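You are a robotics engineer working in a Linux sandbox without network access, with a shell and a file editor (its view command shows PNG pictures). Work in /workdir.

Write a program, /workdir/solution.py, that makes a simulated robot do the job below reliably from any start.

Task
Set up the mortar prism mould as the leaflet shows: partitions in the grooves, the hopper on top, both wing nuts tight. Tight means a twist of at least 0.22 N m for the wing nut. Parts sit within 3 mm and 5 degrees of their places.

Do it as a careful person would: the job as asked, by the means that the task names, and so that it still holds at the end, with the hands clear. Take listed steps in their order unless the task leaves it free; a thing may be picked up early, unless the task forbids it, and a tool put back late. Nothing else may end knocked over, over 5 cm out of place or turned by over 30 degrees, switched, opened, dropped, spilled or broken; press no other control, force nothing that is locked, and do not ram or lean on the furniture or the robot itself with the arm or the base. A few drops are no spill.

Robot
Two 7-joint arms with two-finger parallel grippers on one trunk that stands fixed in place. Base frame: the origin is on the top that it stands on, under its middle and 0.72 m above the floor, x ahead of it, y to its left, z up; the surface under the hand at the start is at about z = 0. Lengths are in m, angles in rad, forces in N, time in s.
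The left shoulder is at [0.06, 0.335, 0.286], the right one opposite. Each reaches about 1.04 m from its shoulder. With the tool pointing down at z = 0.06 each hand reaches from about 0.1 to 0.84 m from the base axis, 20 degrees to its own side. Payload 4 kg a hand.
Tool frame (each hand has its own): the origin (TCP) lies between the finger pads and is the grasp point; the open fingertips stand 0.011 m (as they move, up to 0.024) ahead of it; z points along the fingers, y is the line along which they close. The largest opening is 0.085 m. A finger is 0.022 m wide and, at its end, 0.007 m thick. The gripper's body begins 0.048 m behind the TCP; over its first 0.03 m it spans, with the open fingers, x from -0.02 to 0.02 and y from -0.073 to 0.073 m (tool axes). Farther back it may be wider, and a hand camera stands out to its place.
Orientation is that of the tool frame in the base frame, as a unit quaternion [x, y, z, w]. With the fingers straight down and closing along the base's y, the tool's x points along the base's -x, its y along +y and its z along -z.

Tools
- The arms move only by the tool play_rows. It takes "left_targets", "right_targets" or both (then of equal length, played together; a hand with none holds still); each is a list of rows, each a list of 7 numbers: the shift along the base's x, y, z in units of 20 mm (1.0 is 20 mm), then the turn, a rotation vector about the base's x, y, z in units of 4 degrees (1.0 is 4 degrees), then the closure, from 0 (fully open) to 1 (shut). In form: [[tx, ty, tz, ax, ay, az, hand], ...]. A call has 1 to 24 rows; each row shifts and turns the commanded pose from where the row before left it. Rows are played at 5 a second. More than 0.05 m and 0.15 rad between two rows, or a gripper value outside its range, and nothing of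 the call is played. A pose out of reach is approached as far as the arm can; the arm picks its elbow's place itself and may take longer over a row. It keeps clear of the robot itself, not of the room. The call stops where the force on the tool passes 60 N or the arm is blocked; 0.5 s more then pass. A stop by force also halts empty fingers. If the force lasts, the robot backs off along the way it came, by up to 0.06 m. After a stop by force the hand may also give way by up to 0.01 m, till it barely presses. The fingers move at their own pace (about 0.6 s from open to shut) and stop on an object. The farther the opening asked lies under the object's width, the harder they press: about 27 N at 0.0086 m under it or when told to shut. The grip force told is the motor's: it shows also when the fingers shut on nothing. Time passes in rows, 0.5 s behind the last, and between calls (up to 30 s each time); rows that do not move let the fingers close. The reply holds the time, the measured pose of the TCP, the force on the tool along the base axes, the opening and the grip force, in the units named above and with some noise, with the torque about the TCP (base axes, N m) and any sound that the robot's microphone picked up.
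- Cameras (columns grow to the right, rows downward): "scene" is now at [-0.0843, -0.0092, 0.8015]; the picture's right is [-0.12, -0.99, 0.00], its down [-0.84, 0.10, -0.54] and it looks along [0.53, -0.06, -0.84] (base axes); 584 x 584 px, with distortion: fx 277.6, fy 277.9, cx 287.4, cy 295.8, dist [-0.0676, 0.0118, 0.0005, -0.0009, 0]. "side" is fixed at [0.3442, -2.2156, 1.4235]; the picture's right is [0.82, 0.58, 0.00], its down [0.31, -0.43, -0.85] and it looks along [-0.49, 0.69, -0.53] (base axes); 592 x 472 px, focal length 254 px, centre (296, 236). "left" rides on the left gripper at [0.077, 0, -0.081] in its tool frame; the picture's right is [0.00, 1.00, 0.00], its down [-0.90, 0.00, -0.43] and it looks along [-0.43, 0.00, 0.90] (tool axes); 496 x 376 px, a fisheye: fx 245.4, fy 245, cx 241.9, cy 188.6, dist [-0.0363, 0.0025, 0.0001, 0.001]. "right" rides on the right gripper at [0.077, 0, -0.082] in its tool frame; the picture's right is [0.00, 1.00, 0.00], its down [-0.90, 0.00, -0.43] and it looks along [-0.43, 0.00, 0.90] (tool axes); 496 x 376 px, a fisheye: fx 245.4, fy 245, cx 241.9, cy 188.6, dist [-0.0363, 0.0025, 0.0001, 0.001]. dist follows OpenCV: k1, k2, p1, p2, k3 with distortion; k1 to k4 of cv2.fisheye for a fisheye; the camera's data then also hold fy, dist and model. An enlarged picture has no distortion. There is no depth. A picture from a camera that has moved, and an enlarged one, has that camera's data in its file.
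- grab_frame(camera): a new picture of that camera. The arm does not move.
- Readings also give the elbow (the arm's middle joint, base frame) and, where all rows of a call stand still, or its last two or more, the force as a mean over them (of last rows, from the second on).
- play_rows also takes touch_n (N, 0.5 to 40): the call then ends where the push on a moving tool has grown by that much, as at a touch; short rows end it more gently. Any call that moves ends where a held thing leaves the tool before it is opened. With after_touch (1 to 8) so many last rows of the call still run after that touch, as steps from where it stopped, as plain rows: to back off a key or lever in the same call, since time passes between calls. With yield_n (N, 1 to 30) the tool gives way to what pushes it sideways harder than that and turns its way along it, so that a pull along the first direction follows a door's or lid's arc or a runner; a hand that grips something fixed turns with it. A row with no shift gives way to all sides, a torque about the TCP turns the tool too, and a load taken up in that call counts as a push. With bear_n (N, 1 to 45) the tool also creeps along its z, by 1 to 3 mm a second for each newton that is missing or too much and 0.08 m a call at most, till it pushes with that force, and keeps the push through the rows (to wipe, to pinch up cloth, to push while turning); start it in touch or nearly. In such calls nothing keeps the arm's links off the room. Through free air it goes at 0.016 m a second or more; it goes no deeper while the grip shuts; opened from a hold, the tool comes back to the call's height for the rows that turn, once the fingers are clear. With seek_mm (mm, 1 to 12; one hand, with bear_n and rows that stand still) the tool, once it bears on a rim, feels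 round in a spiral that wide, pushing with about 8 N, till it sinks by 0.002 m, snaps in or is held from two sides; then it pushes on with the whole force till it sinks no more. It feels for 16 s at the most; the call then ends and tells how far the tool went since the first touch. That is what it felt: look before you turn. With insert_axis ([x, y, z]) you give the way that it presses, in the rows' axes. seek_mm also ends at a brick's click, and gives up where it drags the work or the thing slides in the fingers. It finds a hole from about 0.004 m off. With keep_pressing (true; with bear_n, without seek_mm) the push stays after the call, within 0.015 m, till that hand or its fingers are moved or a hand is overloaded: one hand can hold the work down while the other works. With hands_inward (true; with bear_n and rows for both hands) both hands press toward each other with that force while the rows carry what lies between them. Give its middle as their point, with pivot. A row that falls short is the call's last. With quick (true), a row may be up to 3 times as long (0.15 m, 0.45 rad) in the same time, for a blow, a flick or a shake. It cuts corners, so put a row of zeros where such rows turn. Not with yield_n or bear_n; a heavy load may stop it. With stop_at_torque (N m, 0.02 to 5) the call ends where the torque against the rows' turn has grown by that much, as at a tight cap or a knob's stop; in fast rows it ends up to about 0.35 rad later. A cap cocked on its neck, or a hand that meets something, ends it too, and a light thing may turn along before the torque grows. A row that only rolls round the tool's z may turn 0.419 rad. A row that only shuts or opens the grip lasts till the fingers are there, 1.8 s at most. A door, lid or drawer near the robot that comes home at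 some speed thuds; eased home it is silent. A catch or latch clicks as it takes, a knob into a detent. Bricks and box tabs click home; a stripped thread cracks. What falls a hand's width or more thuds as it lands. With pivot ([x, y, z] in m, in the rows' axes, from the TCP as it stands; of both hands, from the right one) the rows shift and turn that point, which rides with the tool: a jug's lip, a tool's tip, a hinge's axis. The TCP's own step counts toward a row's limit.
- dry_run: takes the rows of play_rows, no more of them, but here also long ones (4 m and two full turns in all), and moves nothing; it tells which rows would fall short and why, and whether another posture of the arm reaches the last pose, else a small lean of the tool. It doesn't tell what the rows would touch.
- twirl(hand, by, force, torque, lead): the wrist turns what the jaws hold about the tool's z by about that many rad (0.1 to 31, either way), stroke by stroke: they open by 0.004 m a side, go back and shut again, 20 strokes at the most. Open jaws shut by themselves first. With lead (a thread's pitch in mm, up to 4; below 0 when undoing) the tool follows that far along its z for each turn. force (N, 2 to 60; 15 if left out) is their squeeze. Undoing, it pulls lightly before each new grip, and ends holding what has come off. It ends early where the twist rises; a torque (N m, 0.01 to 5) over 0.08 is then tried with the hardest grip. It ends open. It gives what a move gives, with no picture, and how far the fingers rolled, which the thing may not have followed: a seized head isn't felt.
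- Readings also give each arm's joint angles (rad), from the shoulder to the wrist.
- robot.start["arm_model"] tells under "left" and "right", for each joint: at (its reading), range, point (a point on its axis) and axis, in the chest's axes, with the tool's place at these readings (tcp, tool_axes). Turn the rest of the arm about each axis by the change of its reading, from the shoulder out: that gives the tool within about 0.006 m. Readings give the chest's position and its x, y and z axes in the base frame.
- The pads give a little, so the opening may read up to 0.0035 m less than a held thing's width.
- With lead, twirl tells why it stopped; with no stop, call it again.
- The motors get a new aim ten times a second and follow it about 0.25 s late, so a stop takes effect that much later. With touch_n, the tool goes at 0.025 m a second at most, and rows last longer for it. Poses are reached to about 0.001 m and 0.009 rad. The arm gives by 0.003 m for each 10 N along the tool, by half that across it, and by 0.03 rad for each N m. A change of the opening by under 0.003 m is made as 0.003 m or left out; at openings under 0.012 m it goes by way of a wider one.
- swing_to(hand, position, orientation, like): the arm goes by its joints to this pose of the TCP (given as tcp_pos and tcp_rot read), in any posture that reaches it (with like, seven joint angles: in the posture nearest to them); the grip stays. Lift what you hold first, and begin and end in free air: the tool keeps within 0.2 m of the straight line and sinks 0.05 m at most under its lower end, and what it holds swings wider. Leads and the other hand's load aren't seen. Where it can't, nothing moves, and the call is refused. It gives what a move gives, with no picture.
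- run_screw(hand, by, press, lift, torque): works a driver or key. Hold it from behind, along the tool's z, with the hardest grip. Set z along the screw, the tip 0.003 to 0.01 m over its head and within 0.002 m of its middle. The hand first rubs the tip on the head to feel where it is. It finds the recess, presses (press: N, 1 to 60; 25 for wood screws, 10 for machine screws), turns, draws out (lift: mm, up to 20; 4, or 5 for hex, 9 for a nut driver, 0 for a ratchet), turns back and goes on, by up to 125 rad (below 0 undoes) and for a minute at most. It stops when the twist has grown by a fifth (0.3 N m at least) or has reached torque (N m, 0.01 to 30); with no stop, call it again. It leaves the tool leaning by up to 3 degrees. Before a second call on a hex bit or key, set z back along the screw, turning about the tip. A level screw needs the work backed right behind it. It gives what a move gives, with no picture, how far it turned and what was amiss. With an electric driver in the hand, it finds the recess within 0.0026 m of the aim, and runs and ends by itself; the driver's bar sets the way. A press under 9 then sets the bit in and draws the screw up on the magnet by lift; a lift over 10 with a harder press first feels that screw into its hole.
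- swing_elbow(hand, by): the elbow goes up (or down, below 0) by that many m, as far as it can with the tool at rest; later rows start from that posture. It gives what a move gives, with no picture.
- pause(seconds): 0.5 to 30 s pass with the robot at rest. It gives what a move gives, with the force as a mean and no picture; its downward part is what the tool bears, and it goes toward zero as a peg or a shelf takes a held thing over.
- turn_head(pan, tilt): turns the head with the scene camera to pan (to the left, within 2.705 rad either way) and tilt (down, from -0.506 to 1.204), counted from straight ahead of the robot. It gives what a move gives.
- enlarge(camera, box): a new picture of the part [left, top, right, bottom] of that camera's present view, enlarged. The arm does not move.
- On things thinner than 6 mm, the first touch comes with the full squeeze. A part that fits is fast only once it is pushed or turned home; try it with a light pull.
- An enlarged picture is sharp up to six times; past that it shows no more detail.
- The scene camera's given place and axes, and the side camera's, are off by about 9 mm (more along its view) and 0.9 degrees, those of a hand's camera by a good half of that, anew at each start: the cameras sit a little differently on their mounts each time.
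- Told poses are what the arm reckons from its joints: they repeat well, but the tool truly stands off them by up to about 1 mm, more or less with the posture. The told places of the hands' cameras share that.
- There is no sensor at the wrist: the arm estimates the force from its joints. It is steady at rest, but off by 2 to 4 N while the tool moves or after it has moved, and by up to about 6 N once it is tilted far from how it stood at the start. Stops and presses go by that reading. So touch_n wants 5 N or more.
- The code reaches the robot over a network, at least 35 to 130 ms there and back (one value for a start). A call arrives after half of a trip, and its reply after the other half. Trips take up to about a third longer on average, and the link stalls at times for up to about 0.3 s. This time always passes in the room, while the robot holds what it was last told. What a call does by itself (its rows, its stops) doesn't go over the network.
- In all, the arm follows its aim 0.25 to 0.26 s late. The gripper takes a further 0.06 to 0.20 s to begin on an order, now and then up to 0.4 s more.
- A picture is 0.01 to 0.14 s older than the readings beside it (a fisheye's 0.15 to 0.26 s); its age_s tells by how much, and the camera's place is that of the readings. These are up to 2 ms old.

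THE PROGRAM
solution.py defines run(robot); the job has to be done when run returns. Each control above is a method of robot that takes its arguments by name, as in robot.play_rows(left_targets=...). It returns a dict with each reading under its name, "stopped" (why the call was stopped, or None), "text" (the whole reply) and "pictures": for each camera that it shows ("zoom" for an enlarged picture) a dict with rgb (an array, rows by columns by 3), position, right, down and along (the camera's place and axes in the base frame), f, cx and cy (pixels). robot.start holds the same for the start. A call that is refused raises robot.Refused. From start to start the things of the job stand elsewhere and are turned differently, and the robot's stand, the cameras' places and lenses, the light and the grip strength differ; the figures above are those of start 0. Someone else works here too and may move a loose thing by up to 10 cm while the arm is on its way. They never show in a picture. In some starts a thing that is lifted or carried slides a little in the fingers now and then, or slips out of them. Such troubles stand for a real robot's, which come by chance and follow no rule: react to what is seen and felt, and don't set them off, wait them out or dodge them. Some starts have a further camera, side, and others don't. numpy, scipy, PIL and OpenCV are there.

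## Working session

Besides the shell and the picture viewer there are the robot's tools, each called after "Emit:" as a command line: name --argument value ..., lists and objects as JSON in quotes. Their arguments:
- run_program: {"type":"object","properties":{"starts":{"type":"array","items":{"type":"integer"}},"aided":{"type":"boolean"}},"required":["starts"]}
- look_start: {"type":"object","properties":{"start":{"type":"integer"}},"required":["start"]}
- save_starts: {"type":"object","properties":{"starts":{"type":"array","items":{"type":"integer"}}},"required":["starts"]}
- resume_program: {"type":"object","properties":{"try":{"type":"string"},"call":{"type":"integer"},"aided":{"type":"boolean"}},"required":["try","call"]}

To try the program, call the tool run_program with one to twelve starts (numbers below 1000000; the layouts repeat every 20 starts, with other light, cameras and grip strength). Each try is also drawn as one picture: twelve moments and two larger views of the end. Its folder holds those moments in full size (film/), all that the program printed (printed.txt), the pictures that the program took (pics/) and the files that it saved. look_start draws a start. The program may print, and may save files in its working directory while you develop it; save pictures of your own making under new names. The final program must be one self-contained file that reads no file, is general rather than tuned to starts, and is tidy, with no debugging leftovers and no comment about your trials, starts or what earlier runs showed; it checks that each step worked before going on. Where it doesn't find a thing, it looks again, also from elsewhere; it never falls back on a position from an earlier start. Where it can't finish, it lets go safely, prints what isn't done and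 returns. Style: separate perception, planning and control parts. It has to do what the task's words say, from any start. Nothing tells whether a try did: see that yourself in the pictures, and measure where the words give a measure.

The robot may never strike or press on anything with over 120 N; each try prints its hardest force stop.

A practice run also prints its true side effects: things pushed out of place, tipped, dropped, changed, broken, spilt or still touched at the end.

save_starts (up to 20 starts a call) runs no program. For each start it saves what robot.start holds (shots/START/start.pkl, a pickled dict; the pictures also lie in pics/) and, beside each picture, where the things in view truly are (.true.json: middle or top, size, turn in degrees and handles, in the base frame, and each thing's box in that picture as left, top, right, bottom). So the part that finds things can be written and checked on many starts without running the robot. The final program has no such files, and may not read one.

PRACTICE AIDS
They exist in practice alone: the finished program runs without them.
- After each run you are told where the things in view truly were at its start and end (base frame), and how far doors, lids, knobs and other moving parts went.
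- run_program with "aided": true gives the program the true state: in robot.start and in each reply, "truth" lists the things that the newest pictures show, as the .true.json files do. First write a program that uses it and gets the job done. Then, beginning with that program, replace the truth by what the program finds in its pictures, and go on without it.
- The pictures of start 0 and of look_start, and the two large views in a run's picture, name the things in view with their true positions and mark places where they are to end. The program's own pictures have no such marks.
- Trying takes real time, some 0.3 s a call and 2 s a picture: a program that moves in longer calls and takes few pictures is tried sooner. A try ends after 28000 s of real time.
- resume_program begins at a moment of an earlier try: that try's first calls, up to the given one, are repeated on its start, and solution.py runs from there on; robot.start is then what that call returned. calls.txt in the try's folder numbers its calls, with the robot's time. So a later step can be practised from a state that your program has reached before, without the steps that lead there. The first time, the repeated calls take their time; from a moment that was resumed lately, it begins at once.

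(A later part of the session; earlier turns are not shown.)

Emit:
run_program --starts '[102,108,109,112,113,114,116,119,103,106,101,104]' --aided true

```text
start 102: the program ran to its end; ended at 800 s after 414 calls; force stops 0; side effects: none; picture: runs/055_start102/film.png
truly, at the start (base frame, m): partition plate middle [0.39, 0.392, 0.02], turned 168.0 degrees; partition plate middle [0.518, 0.228, 0.02], turned -91.0 degrees; partition plate middle [0.338, 0.23, 0.025], turned 0.0 degrees; partition plate middle [0.338, 0.186, 0.025], turned 0.0 degrees; grooved end plate middle [0.338, 0.142, 0.025], turned -90.0 degrees; grooved end plate middle [0.338, 0.098, 0.025], turned -90.0 degrees; filling hopper middle [0.352, -0.32, 0.014], turned -3.0 degrees; clamp sleeve middle [0.446, -0.208, 0.013], turned 89.0 degrees; clamp sleeve middle [0.45, -0.09, 0.013], turned 137.0 degrees; wing nut middle [0.462, 0.064, 0.009], turned -98.0 degrees; wing nut middle [0.452, -0.025, 0.009], turned -73.0 degrees; leaflet middle [0.644, -0.101, 0.133], turned -89.0 degrees
truly, at the end (base frame, m): partition plate middle [0.39, 0.392, 0.02], turned 168.0 degrees; partition plate middle [0.518, 0.228, 0.02], turned -91.0 degrees; partition plate middle [0.338, 0.23, 0.025], turned 0.0 degrees; partition plate middle [0.338, 0.186, 0.025], turned 0.0 degrees; grooved end plate middle [0.338, 0.142, 0.025], turned -90.0 degrees; grooved end plate middle [0.338, 0.098, 0.025], turned -90.0 degrees; filling hopper middle [0.352, -0.32, 0.014], turned -3.0 degrees; clamp sleeve middle [0.446, -0.208, 0.013], turned 89.0 degrees; clamp sleeve middle [0.45, -0.09, 0.013], turned 137.0 degrees; wing nut middle [0.462, 0.064, 0.009], turned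 -98.0 degrees; wing nut middle [0.452, -0.025, 0.009], turned -73.0 degrees; steel roller middle [0.295, -0.555, 0.021], turned -90.0 degrees; steel roller middle [0.451, -0.555, 0.021], turned -90.0 degrees; steel roller middle [0.295, -0.617, 0.021], turned -90.0 degrees; steel roller middle [0.451, -0.617, 0.021], turned -90.0 degrees; steel roller middle [0.295, -0.679, 0.021], turned -90.0 degrees
Setback: no part for this step can be found and taken.
Setback: no part for this step can be found and taken.
Setback: the jaws do not get round the end plate.
Setback: the left arm was stopped: stopped in row 6 (left hand): the arm was blocked (upper arm on something outside); the commanded pose is now the measured one.
Setback: no part for this step can be found and taken.
Setback: no part for this step can be found and taken.
Setback: the left arm was stopped: stopped in row 5 (left hand): the arm was blocked (upper arm on something outside); the commanded pose is now the measured one.
Not done: end plate not in place, end plate not in place, partition not in place, partition not in place, partition not in place, partition not in place, hopper not in place, sleeve not in place, sleeve not in place, wing nut not in place, wing nut not in place.

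start 108: the program ran to its end; ended at 1814 s after 1104 calls; force stops 0; side effects: none; picture: runs/055_start108/film.png
truly, at the start (base frame, m): partition plate middle [0.381, 0.374, 0.02], turned 152.0 degrees; partition plate middle [0.337, 0.293, 0.025], turned 1.0 degrees; partition plate middle [0.338, 0.23, 0.025], turned 0.0 degrees; partition plate middle [0.338, 0.186, 0.025], turned 0.0 degrees; grooved end plate middle [0.338, 0.142, 0.025], turned -90.0 degrees; grooved end plate middle [0.338, 0.098, 0.025], turned -90.0 degrees; filling hopper middle [0.38, -0.373, 0.014], turned 5.0 degrees; clamp sleeve middle [0.448, -0.081, 0.013], turned -98.0 degrees; clamp sleeve middle [0.49, 0.18, 0.013], turned -31.0 degrees; wing nut middle [0.503, 0.003, 0.009], turned 148.0 degrees; wing nut middle [0.46, -0.234, 0.009], turned -20.0 degrees; leaflet middle [0.647, -0.042, 0.133], turned -90.0 degrees
truly, at the end (base frame, m): partition plate middle [0.408, -0.092, 0.032], turned 90.0 degrees; partition plate middle [0.258, -0.093, 0.032], turned -90.0 degrees; partition plate middle [0.308, -0.093, 0.032], turned -91.0 degrees; partition plate middle [0.358, -0.092, 0.032], turned -90.0 degrees; grooved end plate middle [0.334, -0.005, 0.032], turned 90.0 degrees; grooved end plate middle [0.333, -0.179, 0.032], turned -90.0 degrees; filling hopper middle [0.334, -0.091, 0.066], turned 90.0 degrees; clamp sleeve middle [0.334, -0.219, 0.071], turned 14.0 degrees; clamp sleeve middle [0.333, 0.036, 0.071], turned -62.0 degrees; wing nut middle [0.333, -0.22, 0.103], turned 89.0 degrees; wing nut middle [0.542, -0.246, 0.012], turned 13.0 degrees; steel roller middle [0.295, -0.555, 0.021], turned -90.0 degrees; leaflet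 middle [0.647, -0.042, 0.133], turned -90.0 degrees; steel roller middle [0.295, -0.617, 0.021], turned -90.0 degrees; steel roller middle [0.451, -0.555, 0.021], turned -90.0 degrees; steel roller middle [0.451, -0.617, 0.021], turned -90.0 degrees
Setback: the hopper slipped out of the jaws.
Setback: the sleeve slipped out of the jaws.
Setback: the sleeve is not where it was seen.
Setback: no part for this step can be found and taken.
Setback: the sleeve is not where it was seen.
Setback: the sleeve is not where it was seen.
Setback: the wing nut slipped out of the jaws.
Setback: no part for this step can be found and taken.
Setback: no part for this step can be found and taken.
Setback: no part for this step can be found and taken.
Setback: no part for this step can be found and taken.

start 109: the program ran to its end; ended at 1269 s after 821 calls; force stops 0; side effects: none; picture: runs/055_start109/film.png
truly, at the start (base frame, m): partition plate middle [0.356, 0.265, 0.02], turned -3.0 degrees; partition plate middle [0.481, 0.451, 0.023], turned -171.0 degrees; partition plate middle [0.372, 0.569, 0.008], turned 38.0 degrees; partition plate middle [0.338, 0.386, 0.025], turned 0.0 degrees; grooved end plate middle [0.338, 0.342, 0.025], turned -90.0 degrees; grooved end plate middle [0.338, 0.298, 0.025], turned -90.0 degrees; filling hopper middle [0.249, -0.144, 0.014], turned 4.0 degrees; clamp sleeve middle [0.5, 0.268, 0.013], turned 171.0 degrees; clamp sleeve middle [0.467, 0.204, 0.013], turned 18.0 degrees; wing nut middle [0.477, -0.17, 0.009], turned 171.0 degrees; wing nut middle [0.474, 0.071, 0.009], turned 175.0 degrees; leaflet middle [0.632, 0.168, 0.133], turned -91.0 degrees
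truly, at the end (base frame, m): partition plate middle [0.408, 0.108, 0.032], turned -90.0 degrees; partition plate middle [0.309, 0.107, 0.032], turned 90.0 degrees; partition plate middle [0.358, 0.108, 0.032], turned 90.0 degrees; partition plate middle [0.258, 0.107, 0.032], turned -90.0 degrees; grooved end plate middle [0.333, 0.021, 0.032], turned -90.0 degrees; grooved end plate middle [0.334, 0.195, 0.032], turned 90.0 degrees; filling hopper middle [0.334, 0.109, 0.066], turned 90.0 degrees; clamp sleeve middle [0.334, -0.021, 0.071], turned 140.0 degrees; clamp sleeve middle [0.334, 0.236, 0.071], turned 7.0 degrees; wing nut middle [0.333, -0.02, 0.103], turned -43.0 degrees; wing nut middle [0.333, 0.236, 0.103], turned 45.0 degrees; steel roller middle [0.295, -0.355, 0.021], turned -90.0 degrees; steel roller middle [0.295, -0.417, 0.021], turned -90.0 degrees; steel roller middle [0.451, -0.355, 0.021], turned -90.0 degrees; steel roller middle [0.451, -0.417, 0.021], turned -90.0 degrees; leaflet middle [0.632, 0.168, 0.133], turned -91.0 degrees
Setback: the jaws do not get round the partition.
Setback: the jaws do not get round the partition.
Setback: the partition does not go in.
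Setback: the hopper slipped out of the jaws.
Setback: the sleeve slipped out of the jaws.

start 112: the program ran to its end; ended at 1118 s after 710 calls; force stops 0; side effects: none; picture: runs/055_start112/film.png
truly, at the start (base frame, m): partition plate middle [0.338, 0.418, 0.025], turned 0.0 degrees; partition plate middle [0.332, 0.495, 0.02], turned -163.0 degrees; partition plate middle [0.446, 0.358, 0.02], turned -87.0 degrees; partition plate middle [0.338, 0.286, 0.025], turned 0.0 degrees; grooved end plate middle [0.338, 0.242, 0.025], turned -90.0 degrees; grooved end plate middle [0.338, 0.198, 0.025], turned -90.0 degrees; filling hopper middle [0.308, -0.31, 0.014], turned 2.0 degrees; clamp sleeve middle [0.488, 0.353, 0.013], turned 130.0 degrees; clamp sleeve middle [0.47, -0.034, 0.013], turned 93.0 degrees; wing nut middle [0.491, -0.247, 0.009], turned 81.0 degrees; wing nut middle [0.5, 0.132, 0.009], turned 141.0 degrees; leaflet middle [0.647, 0.058, 0.133], turned -90.0 degrees
truly, at the end (base frame, m): partition plate middle [0.308, 0.007, 0.032], turned -90.0 degrees; partition plate middle [0.408, 0.007, 0.032], turned 89.0 degrees; partition plate middle [0.359, 0.007, 0.032], turned -90.0 degrees; partition plate middle [0.258, 0.008, 0.032], turned -90.0 degrees; grooved end plate middle [0.334, 0.095, 0.032], turned 90.0 degrees; grooved end plate middle [0.333, -0.079, 0.032], turned -90.0 degrees; filling hopper middle [0.333, 0.008, 0.066], turned 90.0 degrees; clamp sleeve middle [0.333, 0.136, 0.071], turned 147.0 degrees; clamp sleeve middle [0.334, -0.12, 0.071], turned 94.0 degrees; wing nut middle [0.333, 0.136, 0.104], turned -173.0 degrees; wing nut middle [0.333, -0.12, 0.103], turned 137.0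 degrees; steel roller middle [0.451, -0.455, 0.021], turned -90.0 degrees; steel roller middle [0.295, -0.455, 0.021], turned -90.0 degrees; steel roller middle [0.451, -0.517, 0.021], turned -90.0 degrees; steel roller middle [0.295, -0.517, 0.021], turned -90.0 degrees; leaflet middle [0.647, 0.058, 0.133], turned -90.0 degrees
Setback: the hopper slipped out of the jaws.
Setback: the sleeve slipped out of the jaws.
Setback: the right arm finds no clear way.

start 113: the program ran to its end; ended at 1649 s after 993 calls; force stops 0; side effects: none; picture: runs/055_start113/film.png
truly, at the start (base frame, m): partition plate middle [0.338, 0.318, 0.025], turned 0.0 degrees; partition plate middle [0.418, 0.357, 0.02], turned 171.0 degrees; partition plate middle [0.338, 0.23, 0.025], turned 0.0 degrees; partition plate middle [0.338, 0.186, 0.025], turned 0.0 degrees; grooved end plate middle [0.481, 0.206, 0.02], turned -166.0 degrees; grooved end plate middle [0.338, 0.098, 0.025], turned -90.0 degrees; filling hopper middle [0.426, -0.358, 0.014], turned -3.0 degrees; clamp sleeve middle [0.487, -0.169, 0.013], turned 112.0 degrees; clamp sleeve middle [0.458, -0.243, 0.013], turned 46.0 degrees; wing nut middle [0.459, -0.049, 0.009], turned -174.0 degrees; wing nut middle [0.457, -0.103, 0.009], turned -84.0 degrees; leaflet middle [0.642, -0.01, 0.133], turned -88.0 degrees
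truly, at the end (base frame, m): partition plate middle [0.259, -0.092, 0.032], turned -90.0 degrees; partition plate middle [0.409, -0.093, 0.032], turned 90.0 degrees; partition plate middle [0.309, -0.092, 0.032], turned -90.0 degrees; partition plate middle [0.359, -0.093, 0.032], turned -90.0 degrees; grooved end plate middle [0.334, -0.005, 0.032], turned 90.0 degrees; grooved end plate middle [0.334, -0.179, 0.032], turned -90.0 degrees; filling hopper middle [0.334, -0.091, 0.066], turned 90.0 degrees; clamp sleeve middle [0.332, -0.22, 0.071], turned 108.0 degrees; clamp sleeve middle [0.333, 0.036, 0.071], turned 71.0 degrees; wing nut middle [0.348, -0.212, 0.021], turned 117.0 degrees; wing nut middle [0.336, -0.224, 0.106], turned 90.0 degrees; steel roller middle [0.295, -0.555, 0.021], turned -90.0 degrees; steel roller middle [0.451, -0.555, 0.021], turned -90.0 degrees; steel roller middle [0.295, -0.617, 0.021], turned -90.0 degrees; steel roller middle [0.451, -0.617, 0.021], turned -90.0 degrees; steel roller middle [0.295, -0.679, 0.021], turned -90.0 degrees
Setback: the hopper slipped out of the jaws.
Setback: no part for this step can be found and taken.
Setback: the sleeve slipped out of the jaws.
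Setback: the wing nut does not sit right.
Setback: no part for this step can be found and taken.
Setback: no part for this step can be found and taken.
Setback: no part for this step can be found and taken.
Setback: no part for this step can be found and taken.
Setback: no part for this step can be found and taken.
Setback: no part for this step can be found and taken.
Not done: wing nut not tight, wing nut not in place.

start 114: the program ran to its end; ended at 1334 s after 680 calls; force stops 0; side effects: none; picture: runs/055_start114/film.png
truly, at the start (base frame, m): partition plate middle [0.17, 0.35, 0.02], turned 81.0 degrees; partition plate middle [0.441, 0.497, 0.02], turned 13.0 degrees; partition plate middle [0.338, 0.33, 0.025], turned 0.0 degrees; partition plate middle [0.336, 0.286, 0.025], turned 0.0 degrees; grooved end plate middle [0.338, 0.242, 0.025], turned -90.0 degrees; grooved end plate middle [0.338, 0.198, 0.025], turned -90.0 degrees; filling hopper middle [0.318, -0.323, 0.014], turned 170.0 degrees; clamp sleeve middle [0.564, 0.381, 0.013], turned 4.0 degrees; clamp sleeve middle [0.488, -0.012, 0.013], turned -177.0 degrees; wing nut middle [0.502, 0.288, 0.009], turned 166.0 degrees; wing nut middle [0.465, 0.087, 0.009], turned -165.0 degrees; leaflet middle [0.642, 0.05, 0.133], turned -90.0 degrees
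truly, at the end (base frame, m): partition plate middle [0.149, 0.354, 0.005], turned 81.0 degrees; partition plate middle [0.359, 0.009, 0.032], turned 90.0 degrees; partition plate middle [0.259, 0.008, 0.032], turned -90.0 degrees; partition plate middle [0.309, 0.008, 0.032], turned -90.0 degrees; grooved end plate middle [0.334, 0.095, 0.032], turned 90.0 degrees; grooved end plate middle [0.334, -0.079, 0.032], turned -90.0 degrees; filling hopper middle [0.318, -0.323, 0.014], turned 170.0 degrees; clamp sleeve middle [0.564, 0.381, 0.013], turned 4.0 degrees; clamp sleeve middle [0.488, -0.012, 0.013], turned -177.0 degrees; wing nut middle [0.502, 0.288, 0.009], turned 166.0 degrees; wing nut middle [0.465, 0.087, 0.009], turned -165.0 degrees; steel roller middle [0.295, -0.455, 0.021], turned -90.0 degrees; steel roller middle [0.451, -0.455, 0.021], turned -90.0 degrees; steel roller middle [0.295, -0.517, 0.021], turned -90.0 degrees; steel roller middle [0.451, -0.517, 0.021], turned -90.0 degrees; steel roller middle [0.295, -0.579, 0.021], turned -90.0 degrees
Setback: the partition does not go in.
Setback: no part for this step can be found and taken.
Setback: no part for this step can be found and taken.
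Setback: no part for this step can be found and taken.
Setback: no part for this step can be found and taken.
Setback: the jaws do not close on the partition as planned.
Setback: the jaws do not close on the partition as planned.
Setback: no part for this step can be found and taken.
Not done: partition not in place, hopper not in place, sleeve not in place, sleeve not in place, wing nut not in place, wing nut not in place.

start 116: the program ran to its end; ended at 1556 s after 909 calls; force stops 0; side effects: none; picture: runs/055_start116/film.png
truly, at the start (base frame, m): partition plate middle [0.448, 0.221, 0.02], turned 86.0 degrees; partition plate middle [0.338, 0.274, 0.025], turned 0.0 degrees; partition plate middle [0.338, 0.23, 0.025], turned 0.0 degrees; partition plate middle [0.338, 0.186, 0.025], turned 0.0 degrees; grooved end plate middle [0.296, 0.396, 0.02], turned -67.0 degrees; grooved end plate middle [0.338, 0.098, 0.025], turned -90.0 degrees; filling hopper middle [0.277, -0.342, 0.014], turned -4.0 degrees; clamp sleeve middle [0.508, 0.132, 0.013], turned -16.0 degrees; clamp sleeve middle [0.464, -0.066, 0.013], turned -103.0 degrees; wing nut middle [0.516, 0.028, 0.009], turned 78.0 degrees; wing nut middle [0.455, -0.13, 0.009], turned 67.0 degrees; leaflet middle [0.647, -0.042, 0.133], turned -90.0 degrees
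truly, at the end (base frame, m): partition plate middle [0.409, -0.092, 0.032], turned 90.0 degrees; partition plate middle [0.259, -0.093, 0.032], turned -90.0 degrees; partition plate middle [0.309, -0.092, 0.032], turned -90.0 degrees; partition plate middle [0.359, -0.092, 0.032], turned -90.0 degrees; grooved end plate middle [0.334, -0.005, 0.032], turned 90.0 degrees; grooved end plate middle [0.334, -0.179, 0.032], turned -90.0 degrees; filling hopper middle [0.333, -0.091, 0.066], turned 90.0 degrees; clamp sleeve middle [0.333, 0.036, 0.071], turned -17.0 degrees; clamp sleeve middle [0.334, -0.22, 0.071], turned 104.0 degrees; wing nut middle [0.333, -0.22, 0.103], turned -38.0 degrees; wing nut middle [0.451, -0.129, 0.008], turned 89.0 degrees; steel roller middle [0.295, -0.555, 0.021], turned -90.0 degrees; steel roller middle [0.295, -0.617, 0.021], turned -90.0 degrees; steel roller middle [0.451, -0.555, 0.021], turned -90.0 degrees; steel roller middle [0.451, -0.617, 0.021], turned -90.0 degrees; steel roller middle [0.295, -0.679, 0.021], turned -90.0 degrees
Setback: the hopper slipped out of the jaws.
Setback: the sleeve slipped out of the jaws.
Setback: the jaws do not close on the wing nut as planned.
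Setback: the jaws do not close on the wing nut as planned.
Setback: no part for this step can be found and taken.
Setback: no part for this step can be found and taken.
Setback: no part for this step can be found and taken.
Setback: no part for this step can be found and taken.
Setback: no part for this step can be found and taken.
Not done: wing nut not tight, wing nut not in place.

start 119: the program ran to its end; ended at 833 s after 578 calls; force stops 0; side effects: none; picture: runs/055_start119/film.png
truly, at the start (base frame, m): partition plate middle [0.164, 0.559, 0.02], turned -165.0 degrees; partition plate middle [0.338, 0.474, 0.025], turned 0.0 degrees; partition plate middle [0.338, 0.43, 0.025], turned 0.0 degrees; partition plate middle [0.338, 0.386, 0.025], turned 0.0 degrees; grooved end plate middle [0.463, 0.46, 0.02], turned 0.0 degrees; grooved end plate middle [0.338, 0.298, 0.025], turned -90.0 degrees; filling hopper middle [0.377, -0.183, 0.014], turned 12.0 degrees; clamp sleeve middle [0.475, 0.204, 0.013], turned 167.0 degrees; clamp sleeve middle [0.478, 0.309, 0.013], turned 133.0 degrees; wing nut middle [0.498, -0.037, 0.009], turned -135.0 degrees; wing nut middle [0.496, 0.048, 0.013], turned -27.0 degrees; leaflet middle [0.651, 0.118, 0.133], turned -89.0 degrees
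truly, at the end (base frame, m): partition plate middle [0.408, 0.108, 0.032], turned 90.0 degrees; partition plate middle [0.359, 0.107, 0.032], turned -90.0 degrees; partition plate middle [0.309, 0.108, 0.032], turned -90.0 degrees; partition plate middle [0.259, 0.107, 0.032], turned -90.0 degrees; grooved end plate middle [0.334, 0.195, 0.032], turned 90.0 degrees; grooved end plate middle [0.333, 0.021, 0.032], turned -90.0 degrees; filling hopper middle [0.334, 0.108, 0.066], turned 90.0 degrees; clamp sleeve middle [0.333, -0.021, 0.071], turned 137.0 degrees; clamp sleeve middle [0.333, 0.235, 0.071], turned 105.0 degrees; wing nut middle [0.333, 0.236, 0.103], turned 46.0 degrees; wing nut middle [0.333, -0.02, 0.103], turned 138.0 degrees; steel roller middle [0.295, -0.355, 0.021], turned -90.0 degrees; steel roller middle [0.295, -0.417, 0.021], turned -90.0 degrees; steel roller middle [0.451, -0.355, 0.021], turned -90.0 degrees; steel roller middle [0.451, -0.417, 0.021], turned -90.0 degrees; steel roller middle [0.295, -0.479, 0.021], turned -90.0 degrees
Setback: the hopper slipped out of the jaws.
Setback: the sleeve slipped out of the jaws.

start 103: the program ran to its end; ended at 1350 s after 542 calls; force stops 0; side effects: none; picture: runs/055_start103/film.png
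truly, at the start (base frame, m): partition plate middle [0.267, 0.381, 0.02], turned -149.0 degrees; partition plate middle [0.288, 0.274, 0.025], turned 0.0 degrees; partition plate middle [0.442, 0.3, 0.02], turned 101.0 degrees; partition plate middle [0.288, 0.186, 0.025], turned 0.0 degrees; grooved end plate middle [0.242, 0.065, 0.02], turned -93.0 degrees; grooved end plate middle [0.288, 0.098, 0.025], turned -90.0 degrees; filling hopper middle [0.427, -0.37, 0.014], turned 179.0 degrees; clamp sleeve middle [0.461, -0.089, 0.013], turned -61.0 degrees; clamp sleeve middle [0.443, 0.146, 0.013], turned -80.0 degrees; wing nut middle [0.429, 0.016, 0.009], turned -10.0 degrees; wing nut middle [0.398, -0.177, 0.009], turned 79.0 degrees; leaflet middle [0.597, -0.042, 0.133], turned -90.0 degrees
truly, at the end (base frame, m): partition plate middle [0.267, 0.381, 0.02], turned -149.0 degrees; partition plate middle [0.288, 0.274, 0.025], turned 0.0 degrees; partition plate middle [0.442, 0.3, 0.02], turned 101.0 degrees; partition plate middle [0.288, 0.186, 0.025], turned 0.0 degrees; grooved end plate middle [0.243, 0.074, 0.016], turned -90.0 degrees; grooved end plate middle [0.283, -0.179, 0.032], turned -90.0 degrees; filling hopper middle [0.427, -0.37, 0.014], turned 179.0 degrees; clamp sleeve middle [0.461, -0.089, 0.013], turned -61.0 degrees; clamp sleeve middle [0.443, 0.146, 0.013], turned -80.0 degrees; wing nut middle [0.429, 0.016, 0.009], turned -10.0 degrees; wing nut middle [0.243, -0.31, 0.013], turned -162.0 degrees; steel roller middle [0.401, -0.555, 0.021], turned -90.0 degrees; steel roller middle [0.245, -0.555, 0.021], turned -90.0 degrees; steel roller middle [0.401, -0.617, 0.021], turned -90.0 degrees; steel roller middle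 [0.245, -0.617, 0.021], turned -90.0 degrees; brake roller middle [0.401, -0.679, 0.021], turned -90.0 degrees
Setback: the jaws do not close on the wing nut as planned.
Setback: the jaws do not close on the end plate as planned.
Setback: no part for this step can be found and taken.
Setback: no part for this step can be found and taken.
Setback: no part for this step can be found and taken.
Setback: no part for this step can be found and taken.
Setback: no part for this step can be found and taken.
Setback: no part for this step can be found and taken.
Not done: end plate not in place, partition not in place, partition not in place, partition not in place, partition not in place, hopper not in place, sleeve not in place, sleeve not in place, wing nut not in place, wing nut not in place.

start 106: the program ran to its end; ended at 724 s after 300 calls; force stops 0; side effects: none; picture: runs/055_start106/film.png
truly, at the start (base frame, m): partition plate middle [0.288, 0.368, 0.025], turned 0.0 degrees; partition plate middle [0.264, 0.444, 0.02], turned 158.0 degrees; partition plate middle [0.457, 0.356, 0.02], turned -111.0 degrees; partition plate middle [0.29, 0.214, 0.025], turned 3.0 degrees; grooved end plate middle [0.33, 0.115, 0.02], turned 90.0 degrees; grooved end plate middle [0.346, 0.147, 0.025], turned 89.0 degrees; filling hopper middle [0.264, -0.324, 0.014], turned 0.0 degrees; clamp sleeve middle [0.417, 0.001, 0.013], turned 7.0 degrees; clamp sleeve middle [0.438, -0.167, 0.013], turned 134.0 degrees; wing nut middle [0.45, 0.067, 0.009], turned -60.0 degrees; wing nut middle [0.328, -0.206, 0.009], turned 168.0 degrees; leaflet middle [0.601, 0.019, 0.133], turned -89.0 degrees
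truly, at the end (base frame, m): partition plate middle [0.288, 0.368, 0.025], turned 0.0 degrees; partition plate middle [0.264, 0.444, 0.02], turned 158.0 degrees; partition plate middle [0.457, 0.356, 0.02], turned -111.0 degrees; partition plate middle [0.29, 0.214, 0.025], turned 3.0 degrees; grooved end plate middle [0.33, 0.115, 0.02], turned 90.0 degrees; grooved end plate middle [0.346, 0.147, 0.025], turned 89.0 degrees; filling hopper middle [0.264, -0.324, 0.014], turned 0.0 degrees; clamp sleeve middle [0.417, 0.001, 0.013], turned 7.0 degrees; clamp sleeve middle [0.438, -0.167, 0.013], turned 134.0 degrees; wing nut middle [0.45, 0.067, 0.009], turned -60.0 degrees; wing nut middle [0.328, -0.206, 0.009], turned 168.0 degrees; steel roller middle [0.245, -0.505, 0.021], turned -90.0 degrees; steel roller middle [0.401, -0.505, 0.021], turned -90.0 degrees; steel roller middle [0.245, -0.567, 0.021], turned -90.0 degrees; steel roller middle [0.401, -0.567, 0.021], turned -90.0 degrees; steel roller middle [0.245, -0.629, 0.021], turned -90.0 degrees
Setback: no part for this step can be found and taken.
Setback: no part for this step can be found and taken.
Setback: no part for this step can be found and taken.
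Setback: the left arm was stopped: stopped in row 6 (left hand): the arm was blocked (upper arm on something outside); the commanded pose is now the measured one.
Setback: the left arm was stopped: stopped in row 6 (left hand): the arm was blocked (upper arm on something outside); the commanded pose is now the measured one.
Setback: the left arm was stopped: stopped in row 4 (left hand): the arm was blocked (upper arm on something outside); the commanded pose is now the measured one.
Setback: the left arm was stopped: stopped in row 4 (left hand): the arm was blocked (upper arm on something outside); the commanded pose is now the measured one.
Not done: end plate not in place, end plate not in place, partition not in place, partition not in place, partition not in place, partition not in place, hopper not in place, sleeve not in place, sleeve not in place, wing nut not in place, wing nut not in place.

start 101: the program ran to its end; ended at 1402 s after 805 calls; force stops 0; side effects: none; picture: runs/055_start101/film.png
truly, at the start (base frame, m): partition plate middle [0.288, 0.318, 0.025], turned 0.0 degrees; partition plate middle [0.221, 0.254, 0.025], turned -14.0 degrees; partition plate middle [0.223, 0.391, 0.02], turned -163.0 degrees; partition plate middle [0.419, 0.209, 0.023], turned -16.0 degrees; grooved end plate middle [0.288, 0.142, 0.025], turned -90.0 degrees; grooved end plate middle [0.288, 0.098, 0.025], turned -90.0 degrees; filling hopper middle [0.356, -0.428, 0.014], turned 176.0 degrees; clamp sleeve middle [0.41, 0.149, 0.013], turned 68.0 degrees; clamp sleeve middle [0.456, 0.129, 0.013], turned -154.0 degrees; wing nut middle [0.432, 0.003, 0.009], turned 96.0 degrees; wing nut middle [0.439, -0.069, 0.009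], turned -108.0 degrees; leaflet middle [0.597, -0.042, 0.133], turned -90.0 degrees
truly, at the end (base frame, m): partition plate middle [0.259, -0.093, 0.032], turned -90.0 degrees; partition plate middle [0.309, -0.093, 0.032], turned 90.0 degrees; partition plate middle [0.359, -0.091, 0.032], turned -90.0 degrees; partition plate middle [0.209, -0.092, 0.032], turned 90.0 degrees; grooved end plate middle [0.283, -0.005, 0.032], turned 91.0 degrees; grooved end plate middle [0.284, -0.179, 0.032], turned -91.0 degrees; filling hopper middle [0.283, -0.092, 0.066], turned -90.0 degrees; clamp sleeve middle [0.284, -0.22, 0.071], turned -75.0 degrees; clamp sleeve middle [0.283, 0.035, 0.071], turned 175.0 degrees; wing nut middle [0.283, 0.036, 0.103], turned 67.0 degrees; wing nut middle [0.283, -0.22, 0.103], turned 113.0 degrees; steel roller middle [0.245, -0.555, 0.021], turned -90.0 degrees; steel roller middle [0.401, -0.555, 0.021], turned -90.0 degrees; steel roller middle [0.245, -0.617, 0.021], turned -90.0 degrees; steel roller middle [0.401, -0.617, 0.021], turned -90.0 degrees; leaflet middle [0.597, -0.042, 0.133], turned -90.0 degrees
Setback: the partition does not go in.
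Setback: the partition does not go in.
Setback: the partition does not go in.
Setback: the hopper slipped out of the jaws.
Setback: the sleeve slipped out of the jaws.
Setback: the wing nut slipped out of the jaws.

start 104: the program ran to its end; ended at 1785 s after 994 calls; force stops 0; side effects: none; picture: runs/055_start104/film.png
truly, at the start (base frame, m): partition plate middle [0.354, 0.401, 0.02], turned -30.0 degrees; partition plate middle [0.337, 0.308, 0.025], turned 11.0 degrees; partition plate middle [0.49, 0.143, 0.02], turned -68.0 degrees; partition plate middle [0.338, 0.186, 0.025], turned 0.0 degrees; grooved end plate middle [0.338, 0.142, 0.025], turned -90.0 degrees; grooved end plate middle [0.338, 0.098, 0.025], turned -90.0 degrees; filling hopper middle [0.319, -0.387, 0.014], turned 16.0 degrees; clamp sleeve middle [0.505, -0.231, 0.013], turned -78.0 degrees; clamp sleeve middle [0.452, -0.077, 0.013], turned 144.0 degrees; wing nut middle [0.459, 0.002, 0.009], turned -42.0 degrees; wing nut middle [0.447, -0.146, 0.009], turned 93.0 degrees; leaflet middle [0.647, -0.042, 0.133], turned -90.0 degrees
truly, at the end (base frame, m): partition plate middle [0.408, -0.091, 0.032], turned -90.0 degrees; partition plate middle [0.258, -0.091, 0.032], turned 90.0 degrees; partition plate middle [0.358, -0.091, 0.032], turned -90.0 degrees; partition plate middle [0.308, -0.091, 0.032], turned -90.0 degrees; grooved end plate middle [0.333, -0.005, 0.032], turned 90.0 degrees; grooved end plate middle [0.333, -0.179, 0.032], turned -90.0 degrees; filling hopper middle [0.332, -0.092, 0.066], turned 90.0 degrees; clamp sleeve middle [0.332, -0.221, 0.071], turned -78.0 degrees; clamp sleeve middle [0.334, 0.035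, 0.071], turned -74.0 degrees; wing nut middle [0.333, -0.22, 0.103], turned 88.0 degrees; wing nut middle [0.333, 0.036, 0.103], turned 39.0 degrees; steel roller middle [0.295, -0.555, 0.021], turned -90.0 degrees; steel roller middle [0.295, -0.617, 0.021], turned -90.0 degrees; steel roller middle [0.451, -0.555, 0.021], turned -90.0 degrees; steel roller middle [0.451, -0.617, 0.021], turned -90.0 degrees; steel roller middle [0.295, -0.679, 0.021], turned -90.0 degrees
Setback: the hopper slipped out of the jaws.
Setback: the sleeve slipped out of the jaws.
Setback: the jaws do not close on the wing nut as planned.
Setback: no part for this step can be found and taken.
Setback: no part for this step can be found and taken.
Setback: no part for this step can be found and taken.
Setback: no part for this step can be found and taken.
```

```bash
cd /workdir/dev; ls; wc -l src/*.py; cat build.sh; cat lg.sh; ls ../runs | tail -30
```

```text
both.sh
build.sh
cal0.pkl
cal1.pkl
dimfit.py
drops.py
dv.py
ed.py
hooks.py
ik1.py
inject.py
kin.py
layouts.py
lg.sh
m1.py
m2.py
m3.py
m4.py
p1.py
p10.py
p11.py
p12.py
p13.py
p14.py
p15.py
p16.py
p2.py
p3.py
p4.py
p5.py
p6.py
p7.py
p8.py
p9.py
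plib.py
probe0.py
probe2.py
probe_lib.py
show.py
src
stress1.py
strict.py
t1.py
t10.py
t11.py
t12.py
t13.py
t14.py
t15.py
t2.py
t3.py
t4.py
t5.py
t6.py
t7.py
t8.py
t9.py
util.py
vw.py
    97 src/a_geom.py
   156 src/b_solids.py
    90 src/c_gripper.py
   160 src/d_parts.py
   209 src/e_view.py
    28 src/f_colour.py
   189 src/g_find.py
   247 src/h_parts.py
   157 src/i_askew.py
    89 src/p_kin.py
   267 src/q_route.py
   225 src/r_scene.py
   289 src/s_plan.py
   191 src/t_control.py
   149 src/v_survey.py
   367 src/w_skills.py
   124 src/y_job.py
  3034 total
#!/bin/bash
cd /workdir/dev; cat src/[a-y]_*.py "$@" > ../solution.py; python3 -m py_compile ../solution.py; date
#!/bin/bash
# lg.sh RUN PATTERN [N]
S="*"; [[ $1 == *start* ]] && S=""; for d in /workdir/runs/$1$S; do echo "== $d"; grep -v '^  File\|^    [a-z~^ ]\|Traceback\|^$' $d/log.txt | grep -v ' cal \| survey ' | grep -E "${2:-.}" | tail -${3:-1000} | cut -c1-${4:-170}; done
052_start0
052_start11
052_start4
053_start0
053_start11
053_start4
054_start0
054_start1
054_start10
054_start11
054_start15
054_start17
054_start18
054_start3
054_start4
054_start5
054_start6
054_start7
055_start101
055_start102
055_start103
055_start104
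055_start106
055_start108
055_start109
055_start112
055_start113
055_start114
055_start116
055_start119
```

```bash
cd /workdir/dev; cat src/y_job.py; cat src/v_survey.py
```

```text
# ======================================================================
# The job
# ======================================================================

MOST_MOVES, MOST_SETBACKS_IN_A_ROW = 90, 7


class Job:
    """Follows the leaflet step by step, and takes up a step again where it went wrong."""

    def __init__(self, robot):
        self.fitter = Fitter(robot)
        self.scene, self.arms = self.fitter.scene, self.fitter.arms
        self.surveyed = False

    @contextlib.contextmanager
    def attempting(self, plan):
        """Note a plan that goes wrong, so that another is preferred next time."""
        try:
            yield
        except Setback:
            self.scene.failures.append(plan)
            self.scene.mishaps += [plan.thing.place, plan.arm.pose[:3, 3]]
            raise

    def move(self, things, choose):
        plan = choose(things, self.arms)
        if not plan:
            self.scene.mishaps += [thing.place for thing in (self.scene.base, *self.scene.things)]
            raise Lost("no part for this step can be found and taken")
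        with self.attempting(plan):
            plan = self.fitter.line_up(plan, lambda thing, arms: choose([thing], arms))
            try:
                if plan:
                    self.fitter.perform(plan)
            except Jammed:
                if not self.loosen(plan.thing):
                    raise

    def loosen(self, thing):
        """Take a plate that is jammed or hemmed in by an end, and work it loose. Returns whether an end could be taken."""
        for plan in Planner(self.scene, self.arms).loosenings(thing):
            with contextlib.suppress(Jammed):
                self.fitter.park(plan.arm.other)
                self.fitter.take_hold(plan)
            if plan.arm.held:
                self.fitter.work_loose(plan)
                return True
        return False

    def onward(self, things, arms):
        return Planner(self.scene, arms).next_move(things, self.arms)

    def aside(self, things, arms):
        return Planner(self.scene, arms).staging(things[0], self.arms)

    def clear_the_way(self):
        """Small parts that the finished mould would wall in are first laid where they can be taken."""
        due = self.scene.open_slots()[0].kind
        for thing in [thing for thing in self.scene.things if thing.kind in SMALL_PARTS and thing.kind is not due]:
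            if not Planner(self.scene.when_due(thing.kind), self.arms).graspable(thing, 2.5) and self.aside([thing], self.arms):
                self.move([thing], self.aside)

    def tighten(self):
        """Work on the higher of the nuts that are not tight."""
        slot = max(self.scene.open_slots(), key=lambda slot: slot.gap)
        plan = Planner(self.scene, self.arms).tightening(slot)
        if not plan:
            raise Lost("no way is found to turn a wing nut")
        with self.attempting(plan):
            self.fitter.screw_down(plan, next(other for other in self.scene.steps[-1] if other is not slot))

    def advance(self):
        """Make one move toward the leaflet's next step."""
        if not self.scene.base:
            return self.fitter.first_look()
        for arm in self.arms:
            if arm.held:
                self.scene.mishaps.append(arm.pose[:3, 3])
                return self.fitter.let_go(arm)
        if not self.surveyed:
            self.fitter.survey()
            self.surveyed = True
            return self.clear_the_way()
        if all(slot.thing for slot in self.scene.slots):
            return self.tighten()
        kind = self.scene.open_slots()[0].kind
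        things = [thing for thing in self.scene.things if thing.kind is kind]
        fallen = [thing for thing in things if thing.rest.name != "upright" and (kind in THICKNESS or thing.ground > RACK_HEIGHT)]
        return self.move(fallen or things, self.onward)

    def work(self):
        setbacks = 0
        for _ in range(MOST_MOVES):
            done = sum(slot.done for slot in self.scene.slots)
            try:
                self.advance()
            except Setback as setback:
                say('SETBACK', repr(setback))
                print(f"Setback: {setback}.")
                self.surveyed &= not isinstance(setback, Lost)
                setbacks += 1
            if sum(slot.done for slot in self.scene.slots) > done:
                setbacks = 0
            if not self.scene.open_slots() or setbacks >= MOST_SETBACKS_IN_A_ROW:
                return

    def withdraw(self):
        for step, arm in itertools.product((self.fitter.let_go, self.fitter.park), self.arms) if self.scene.base else ():
            with contextlib.suppress(Setback):
                step(arm)

    def report(self):
        missing = [f"{slot.kind.name} not {'tight' if slot.thing else 'in place'}" for slot in self.scene.slots if not slot.done]
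        print(f"Not done: {', '.join(missing)}." if missing else "The mould is set up and both wing nuts are tight.")


def run(robot):
    job = Job(robot)
    job.work()
    job.withdraw()
    job.report()


# ======================================================================
# Control: travelling and surveying
# ======================================================================

PARK_OFFSET = 0.4
VANTAGES = ((0.0, 0.28), (0.07, 0.24), (0.03, 0.2))


def downward(x, y, z, yaw):
    """The tool pointing down; at yaw 0 its camera is on the side of the base's +x."""
    return flat_pose(x, y, z, yaw) @ DOWN


class Cell:
    """The two arms and the scene that they work in."""

    def __init__(self, robot):
        self.link, self.scene = Link(robot), Scene()
        self.left, self.right = self.arms = Arm(self.link, "left"), Arm(self.link, "right")
        self.left.other, self.right.other = self.right, self.left
        self.vantages = itertools.cycle(VANTAGES)

    def router(self, arm):
        return Router(arm.kinematics, BENCH + self.scene.obstacles(), arm.other.body(), arm.hand())

    def ease(self, arm):
        """Swing the elbow back where it has wandered to an awkward place."""
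        joints = self.router(arm).easier_posture(arm.joints, arm.pose)
        if joints is not None:
            say('  ease',arm.joints.round(1))
            with contextlib.suppress(Refused):
                arm.swing(arm.pose, joints)

    def go(self, arm, goals, then=()):
        """Travel to one of the goals, from which the arm can go on through `then`."""
        router = self.router(arm)

        def still_clear(poses):
            return router.follows(arm.joints, poses) is not None

        def swing(T, joints):
            try:
                return arm.swing(T, joints)
            except Refused:
                say('   refused',arm.joints.round(1),joints.round(1))
                router.refused.append(np.array([arm.joints, joints]))
                return False

        for _ in range(12):
            route = router.best_route(arm.joints, arm.pose, goals, then)
            if not route:
                way_out = router.way_out(arm.joints, arm.pose)
                if way_out:
                    arm.travel(way_out, still_clear)
                elif not router.narrow():
                    break
                say('   narrow or way out',bool(way_out))
                continue
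            predicted(router, arm, route)
            if (arm.travel(route.before, still_clear) and all(swing(*ends) for ends in route.swings)
                    and arm.travel(route.after, still_clear) and router.follows(arm.joints, [arm.pose], then) is not None):
                return predicted(router, arm)
            say('   replan', arm.joints)
        raise Blocked(f"the {arm.side} arm finds no clear way")

    def hover(self, arm, x, y, z, yaw):
        """Bring the tool to about that place, pointing down, and let it come to rest."""
        inward = -np.sign(y - self.scene.base.place[1])
        self.go(arm, [downward(x + dx, y + inward * dy, z, yaw + turned * DEG)
                      for dy in (0, 0.04, 0.08) for dx in (0, 0.05) for turned in (0, -15, 15, -30, 30)])
        arm.rest(1)

    def park(self, arm):
        """Take the arm well aside of the base plate."""
        x, y, _ = self.scene.base.place
        aside = np.sign(arm.kinematics.shoulder[1])
        if aside * (arm.pose[1, 3] - y) < PARK_OFFSET - 0.09 or arm.pose[2, 3] < 0.23:
            self.hover(arm, x, y + aside * PARK_OFFSET, 0.28, 0)
        self.ease(arm)
        arm.parked_body = arm.body()

    def first_look(self):
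        """Find the walls and the base plate, roughly, in the pictures of the start; failing that, with the head turned."""
        pictures = self.link.robot.start["pictures"]
        views, robot = [arm.view(pictures[arm.side]) for arm in self.arms], self.left.body() + self.right.body()
        for pan in (None, 0.3, -0.4, 0.7):
            if pan:
                self.link.call("turn_head", pan=pan, tilt=1.0)
                pictures = self.link.call("grab_frame", camera="scene")["pictures"]
            views.append(View(pictures["scene"], Mount(), None, robot))
            bases = [poses[0] for view in views for poses in find_by_colour(view, BASE)]
            if bases:
                base = max(bases, key=lambda thing: thing.score)
                base.frame = flat_pose(*base.place, wrap(yaw_of(base.frame), np.pi))
                self.scene.room, self.scene.base = BenchMap(views).room().grown(0.01), base
                return
        raise Setback("the base plate is not found")

    def calibrate(self, arm):
        """Fit the camera's mount, and the base plate, to three close views of the plate."""
        base, views = self.scene.base, []
        for yaw in (np.pi, np.pi / 2, 0):
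            self.hover(arm, *base.place[:2], 0.19, yaw)
            views.append(arm.look(base.points, margin=20))
        found = [poses[0] for view in views for poses in find_by_colour(view, BASE) if poses[0].score > 0.85]
        if found:
            yaw = np.mean([wrap(yaw_of(thing.frame), np.pi) for thing in found])
            base.frame = flat_pose(*np.mean([thing.place for thing in found], axis=0), yaw)
        for reach in (0.008, 0.003):
            base = base.fitted(views, reach, mount=arm.mount)
        if base.score < 0.5:
            raise Setback("the base plate does not show clearly")
        self.scene.base, arm.base_frame = base, base.frame

    def note_seated(self, arm, views):
        """Note the parts that sit in their slots already, as one may that slipped out of the jaws over it."""
        scene = self.scene
        for step in scene.steps:
            for slot in (slot for slot in step if not slot.thing):
                seat = arm.base_frame @ inverse(scene.base.frame) @ scene.seat(slot)
                guesses = [seat] if slot.kind is not NUT else [
                    lifted(seat, -share * NUT_TRAVEL) @ turn(Z, yaw * DEG) for share in (0, 0.5, 1) for yaw in range(0, 180, 20)]
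                slot.thing, _ = find_seated(views, scene, arm.base_frame, slot, guesses)
            if not all(slot.thing for slot in step):
                return

    def survey(self):
        """Look over the whole bench with both hands' cameras, from other places each time, and list the loose parts."""
        scene, views, close = self.scene, [], {arm: [] for arm in self.arms}
        ahead, height = next(self.vantages)
        for arm, steps in ((self.right, (-0.38, -0.19, 0)), (self.left, (0.4, 0.2, 0))):
            self.park(arm.other)
            for yaw, order in ((np.pi, steps), (0, steps[::-1])):
                for step in order:
                    self.hover(arm, scene.base.place[0] + ahead, scene.base.place[1] + step, height, yaw)
                    views.append(arm.look_around())
                    if step == 0 and arm.base_frame is not None:
                        close[arm].append(arm.look(scene.base.points))
                if arm.base_frame is None:
                    self.calibrate(arm)
        self.park(self.left)
        self.note_seated(self.left, close[self.left])
        bench = BenchMap(views)
        if not len(scene.spots):
            scene.room = bench.room().grown(0.005)
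        scene.things = find_parts(views, scene.base, scene.fixed(), scene.wanted(), scene.mishaps)
        scene.spots, scene.elbow_room = bench.elbow_room(union(t.solids for t in scene.things if t.kind.colour))
```

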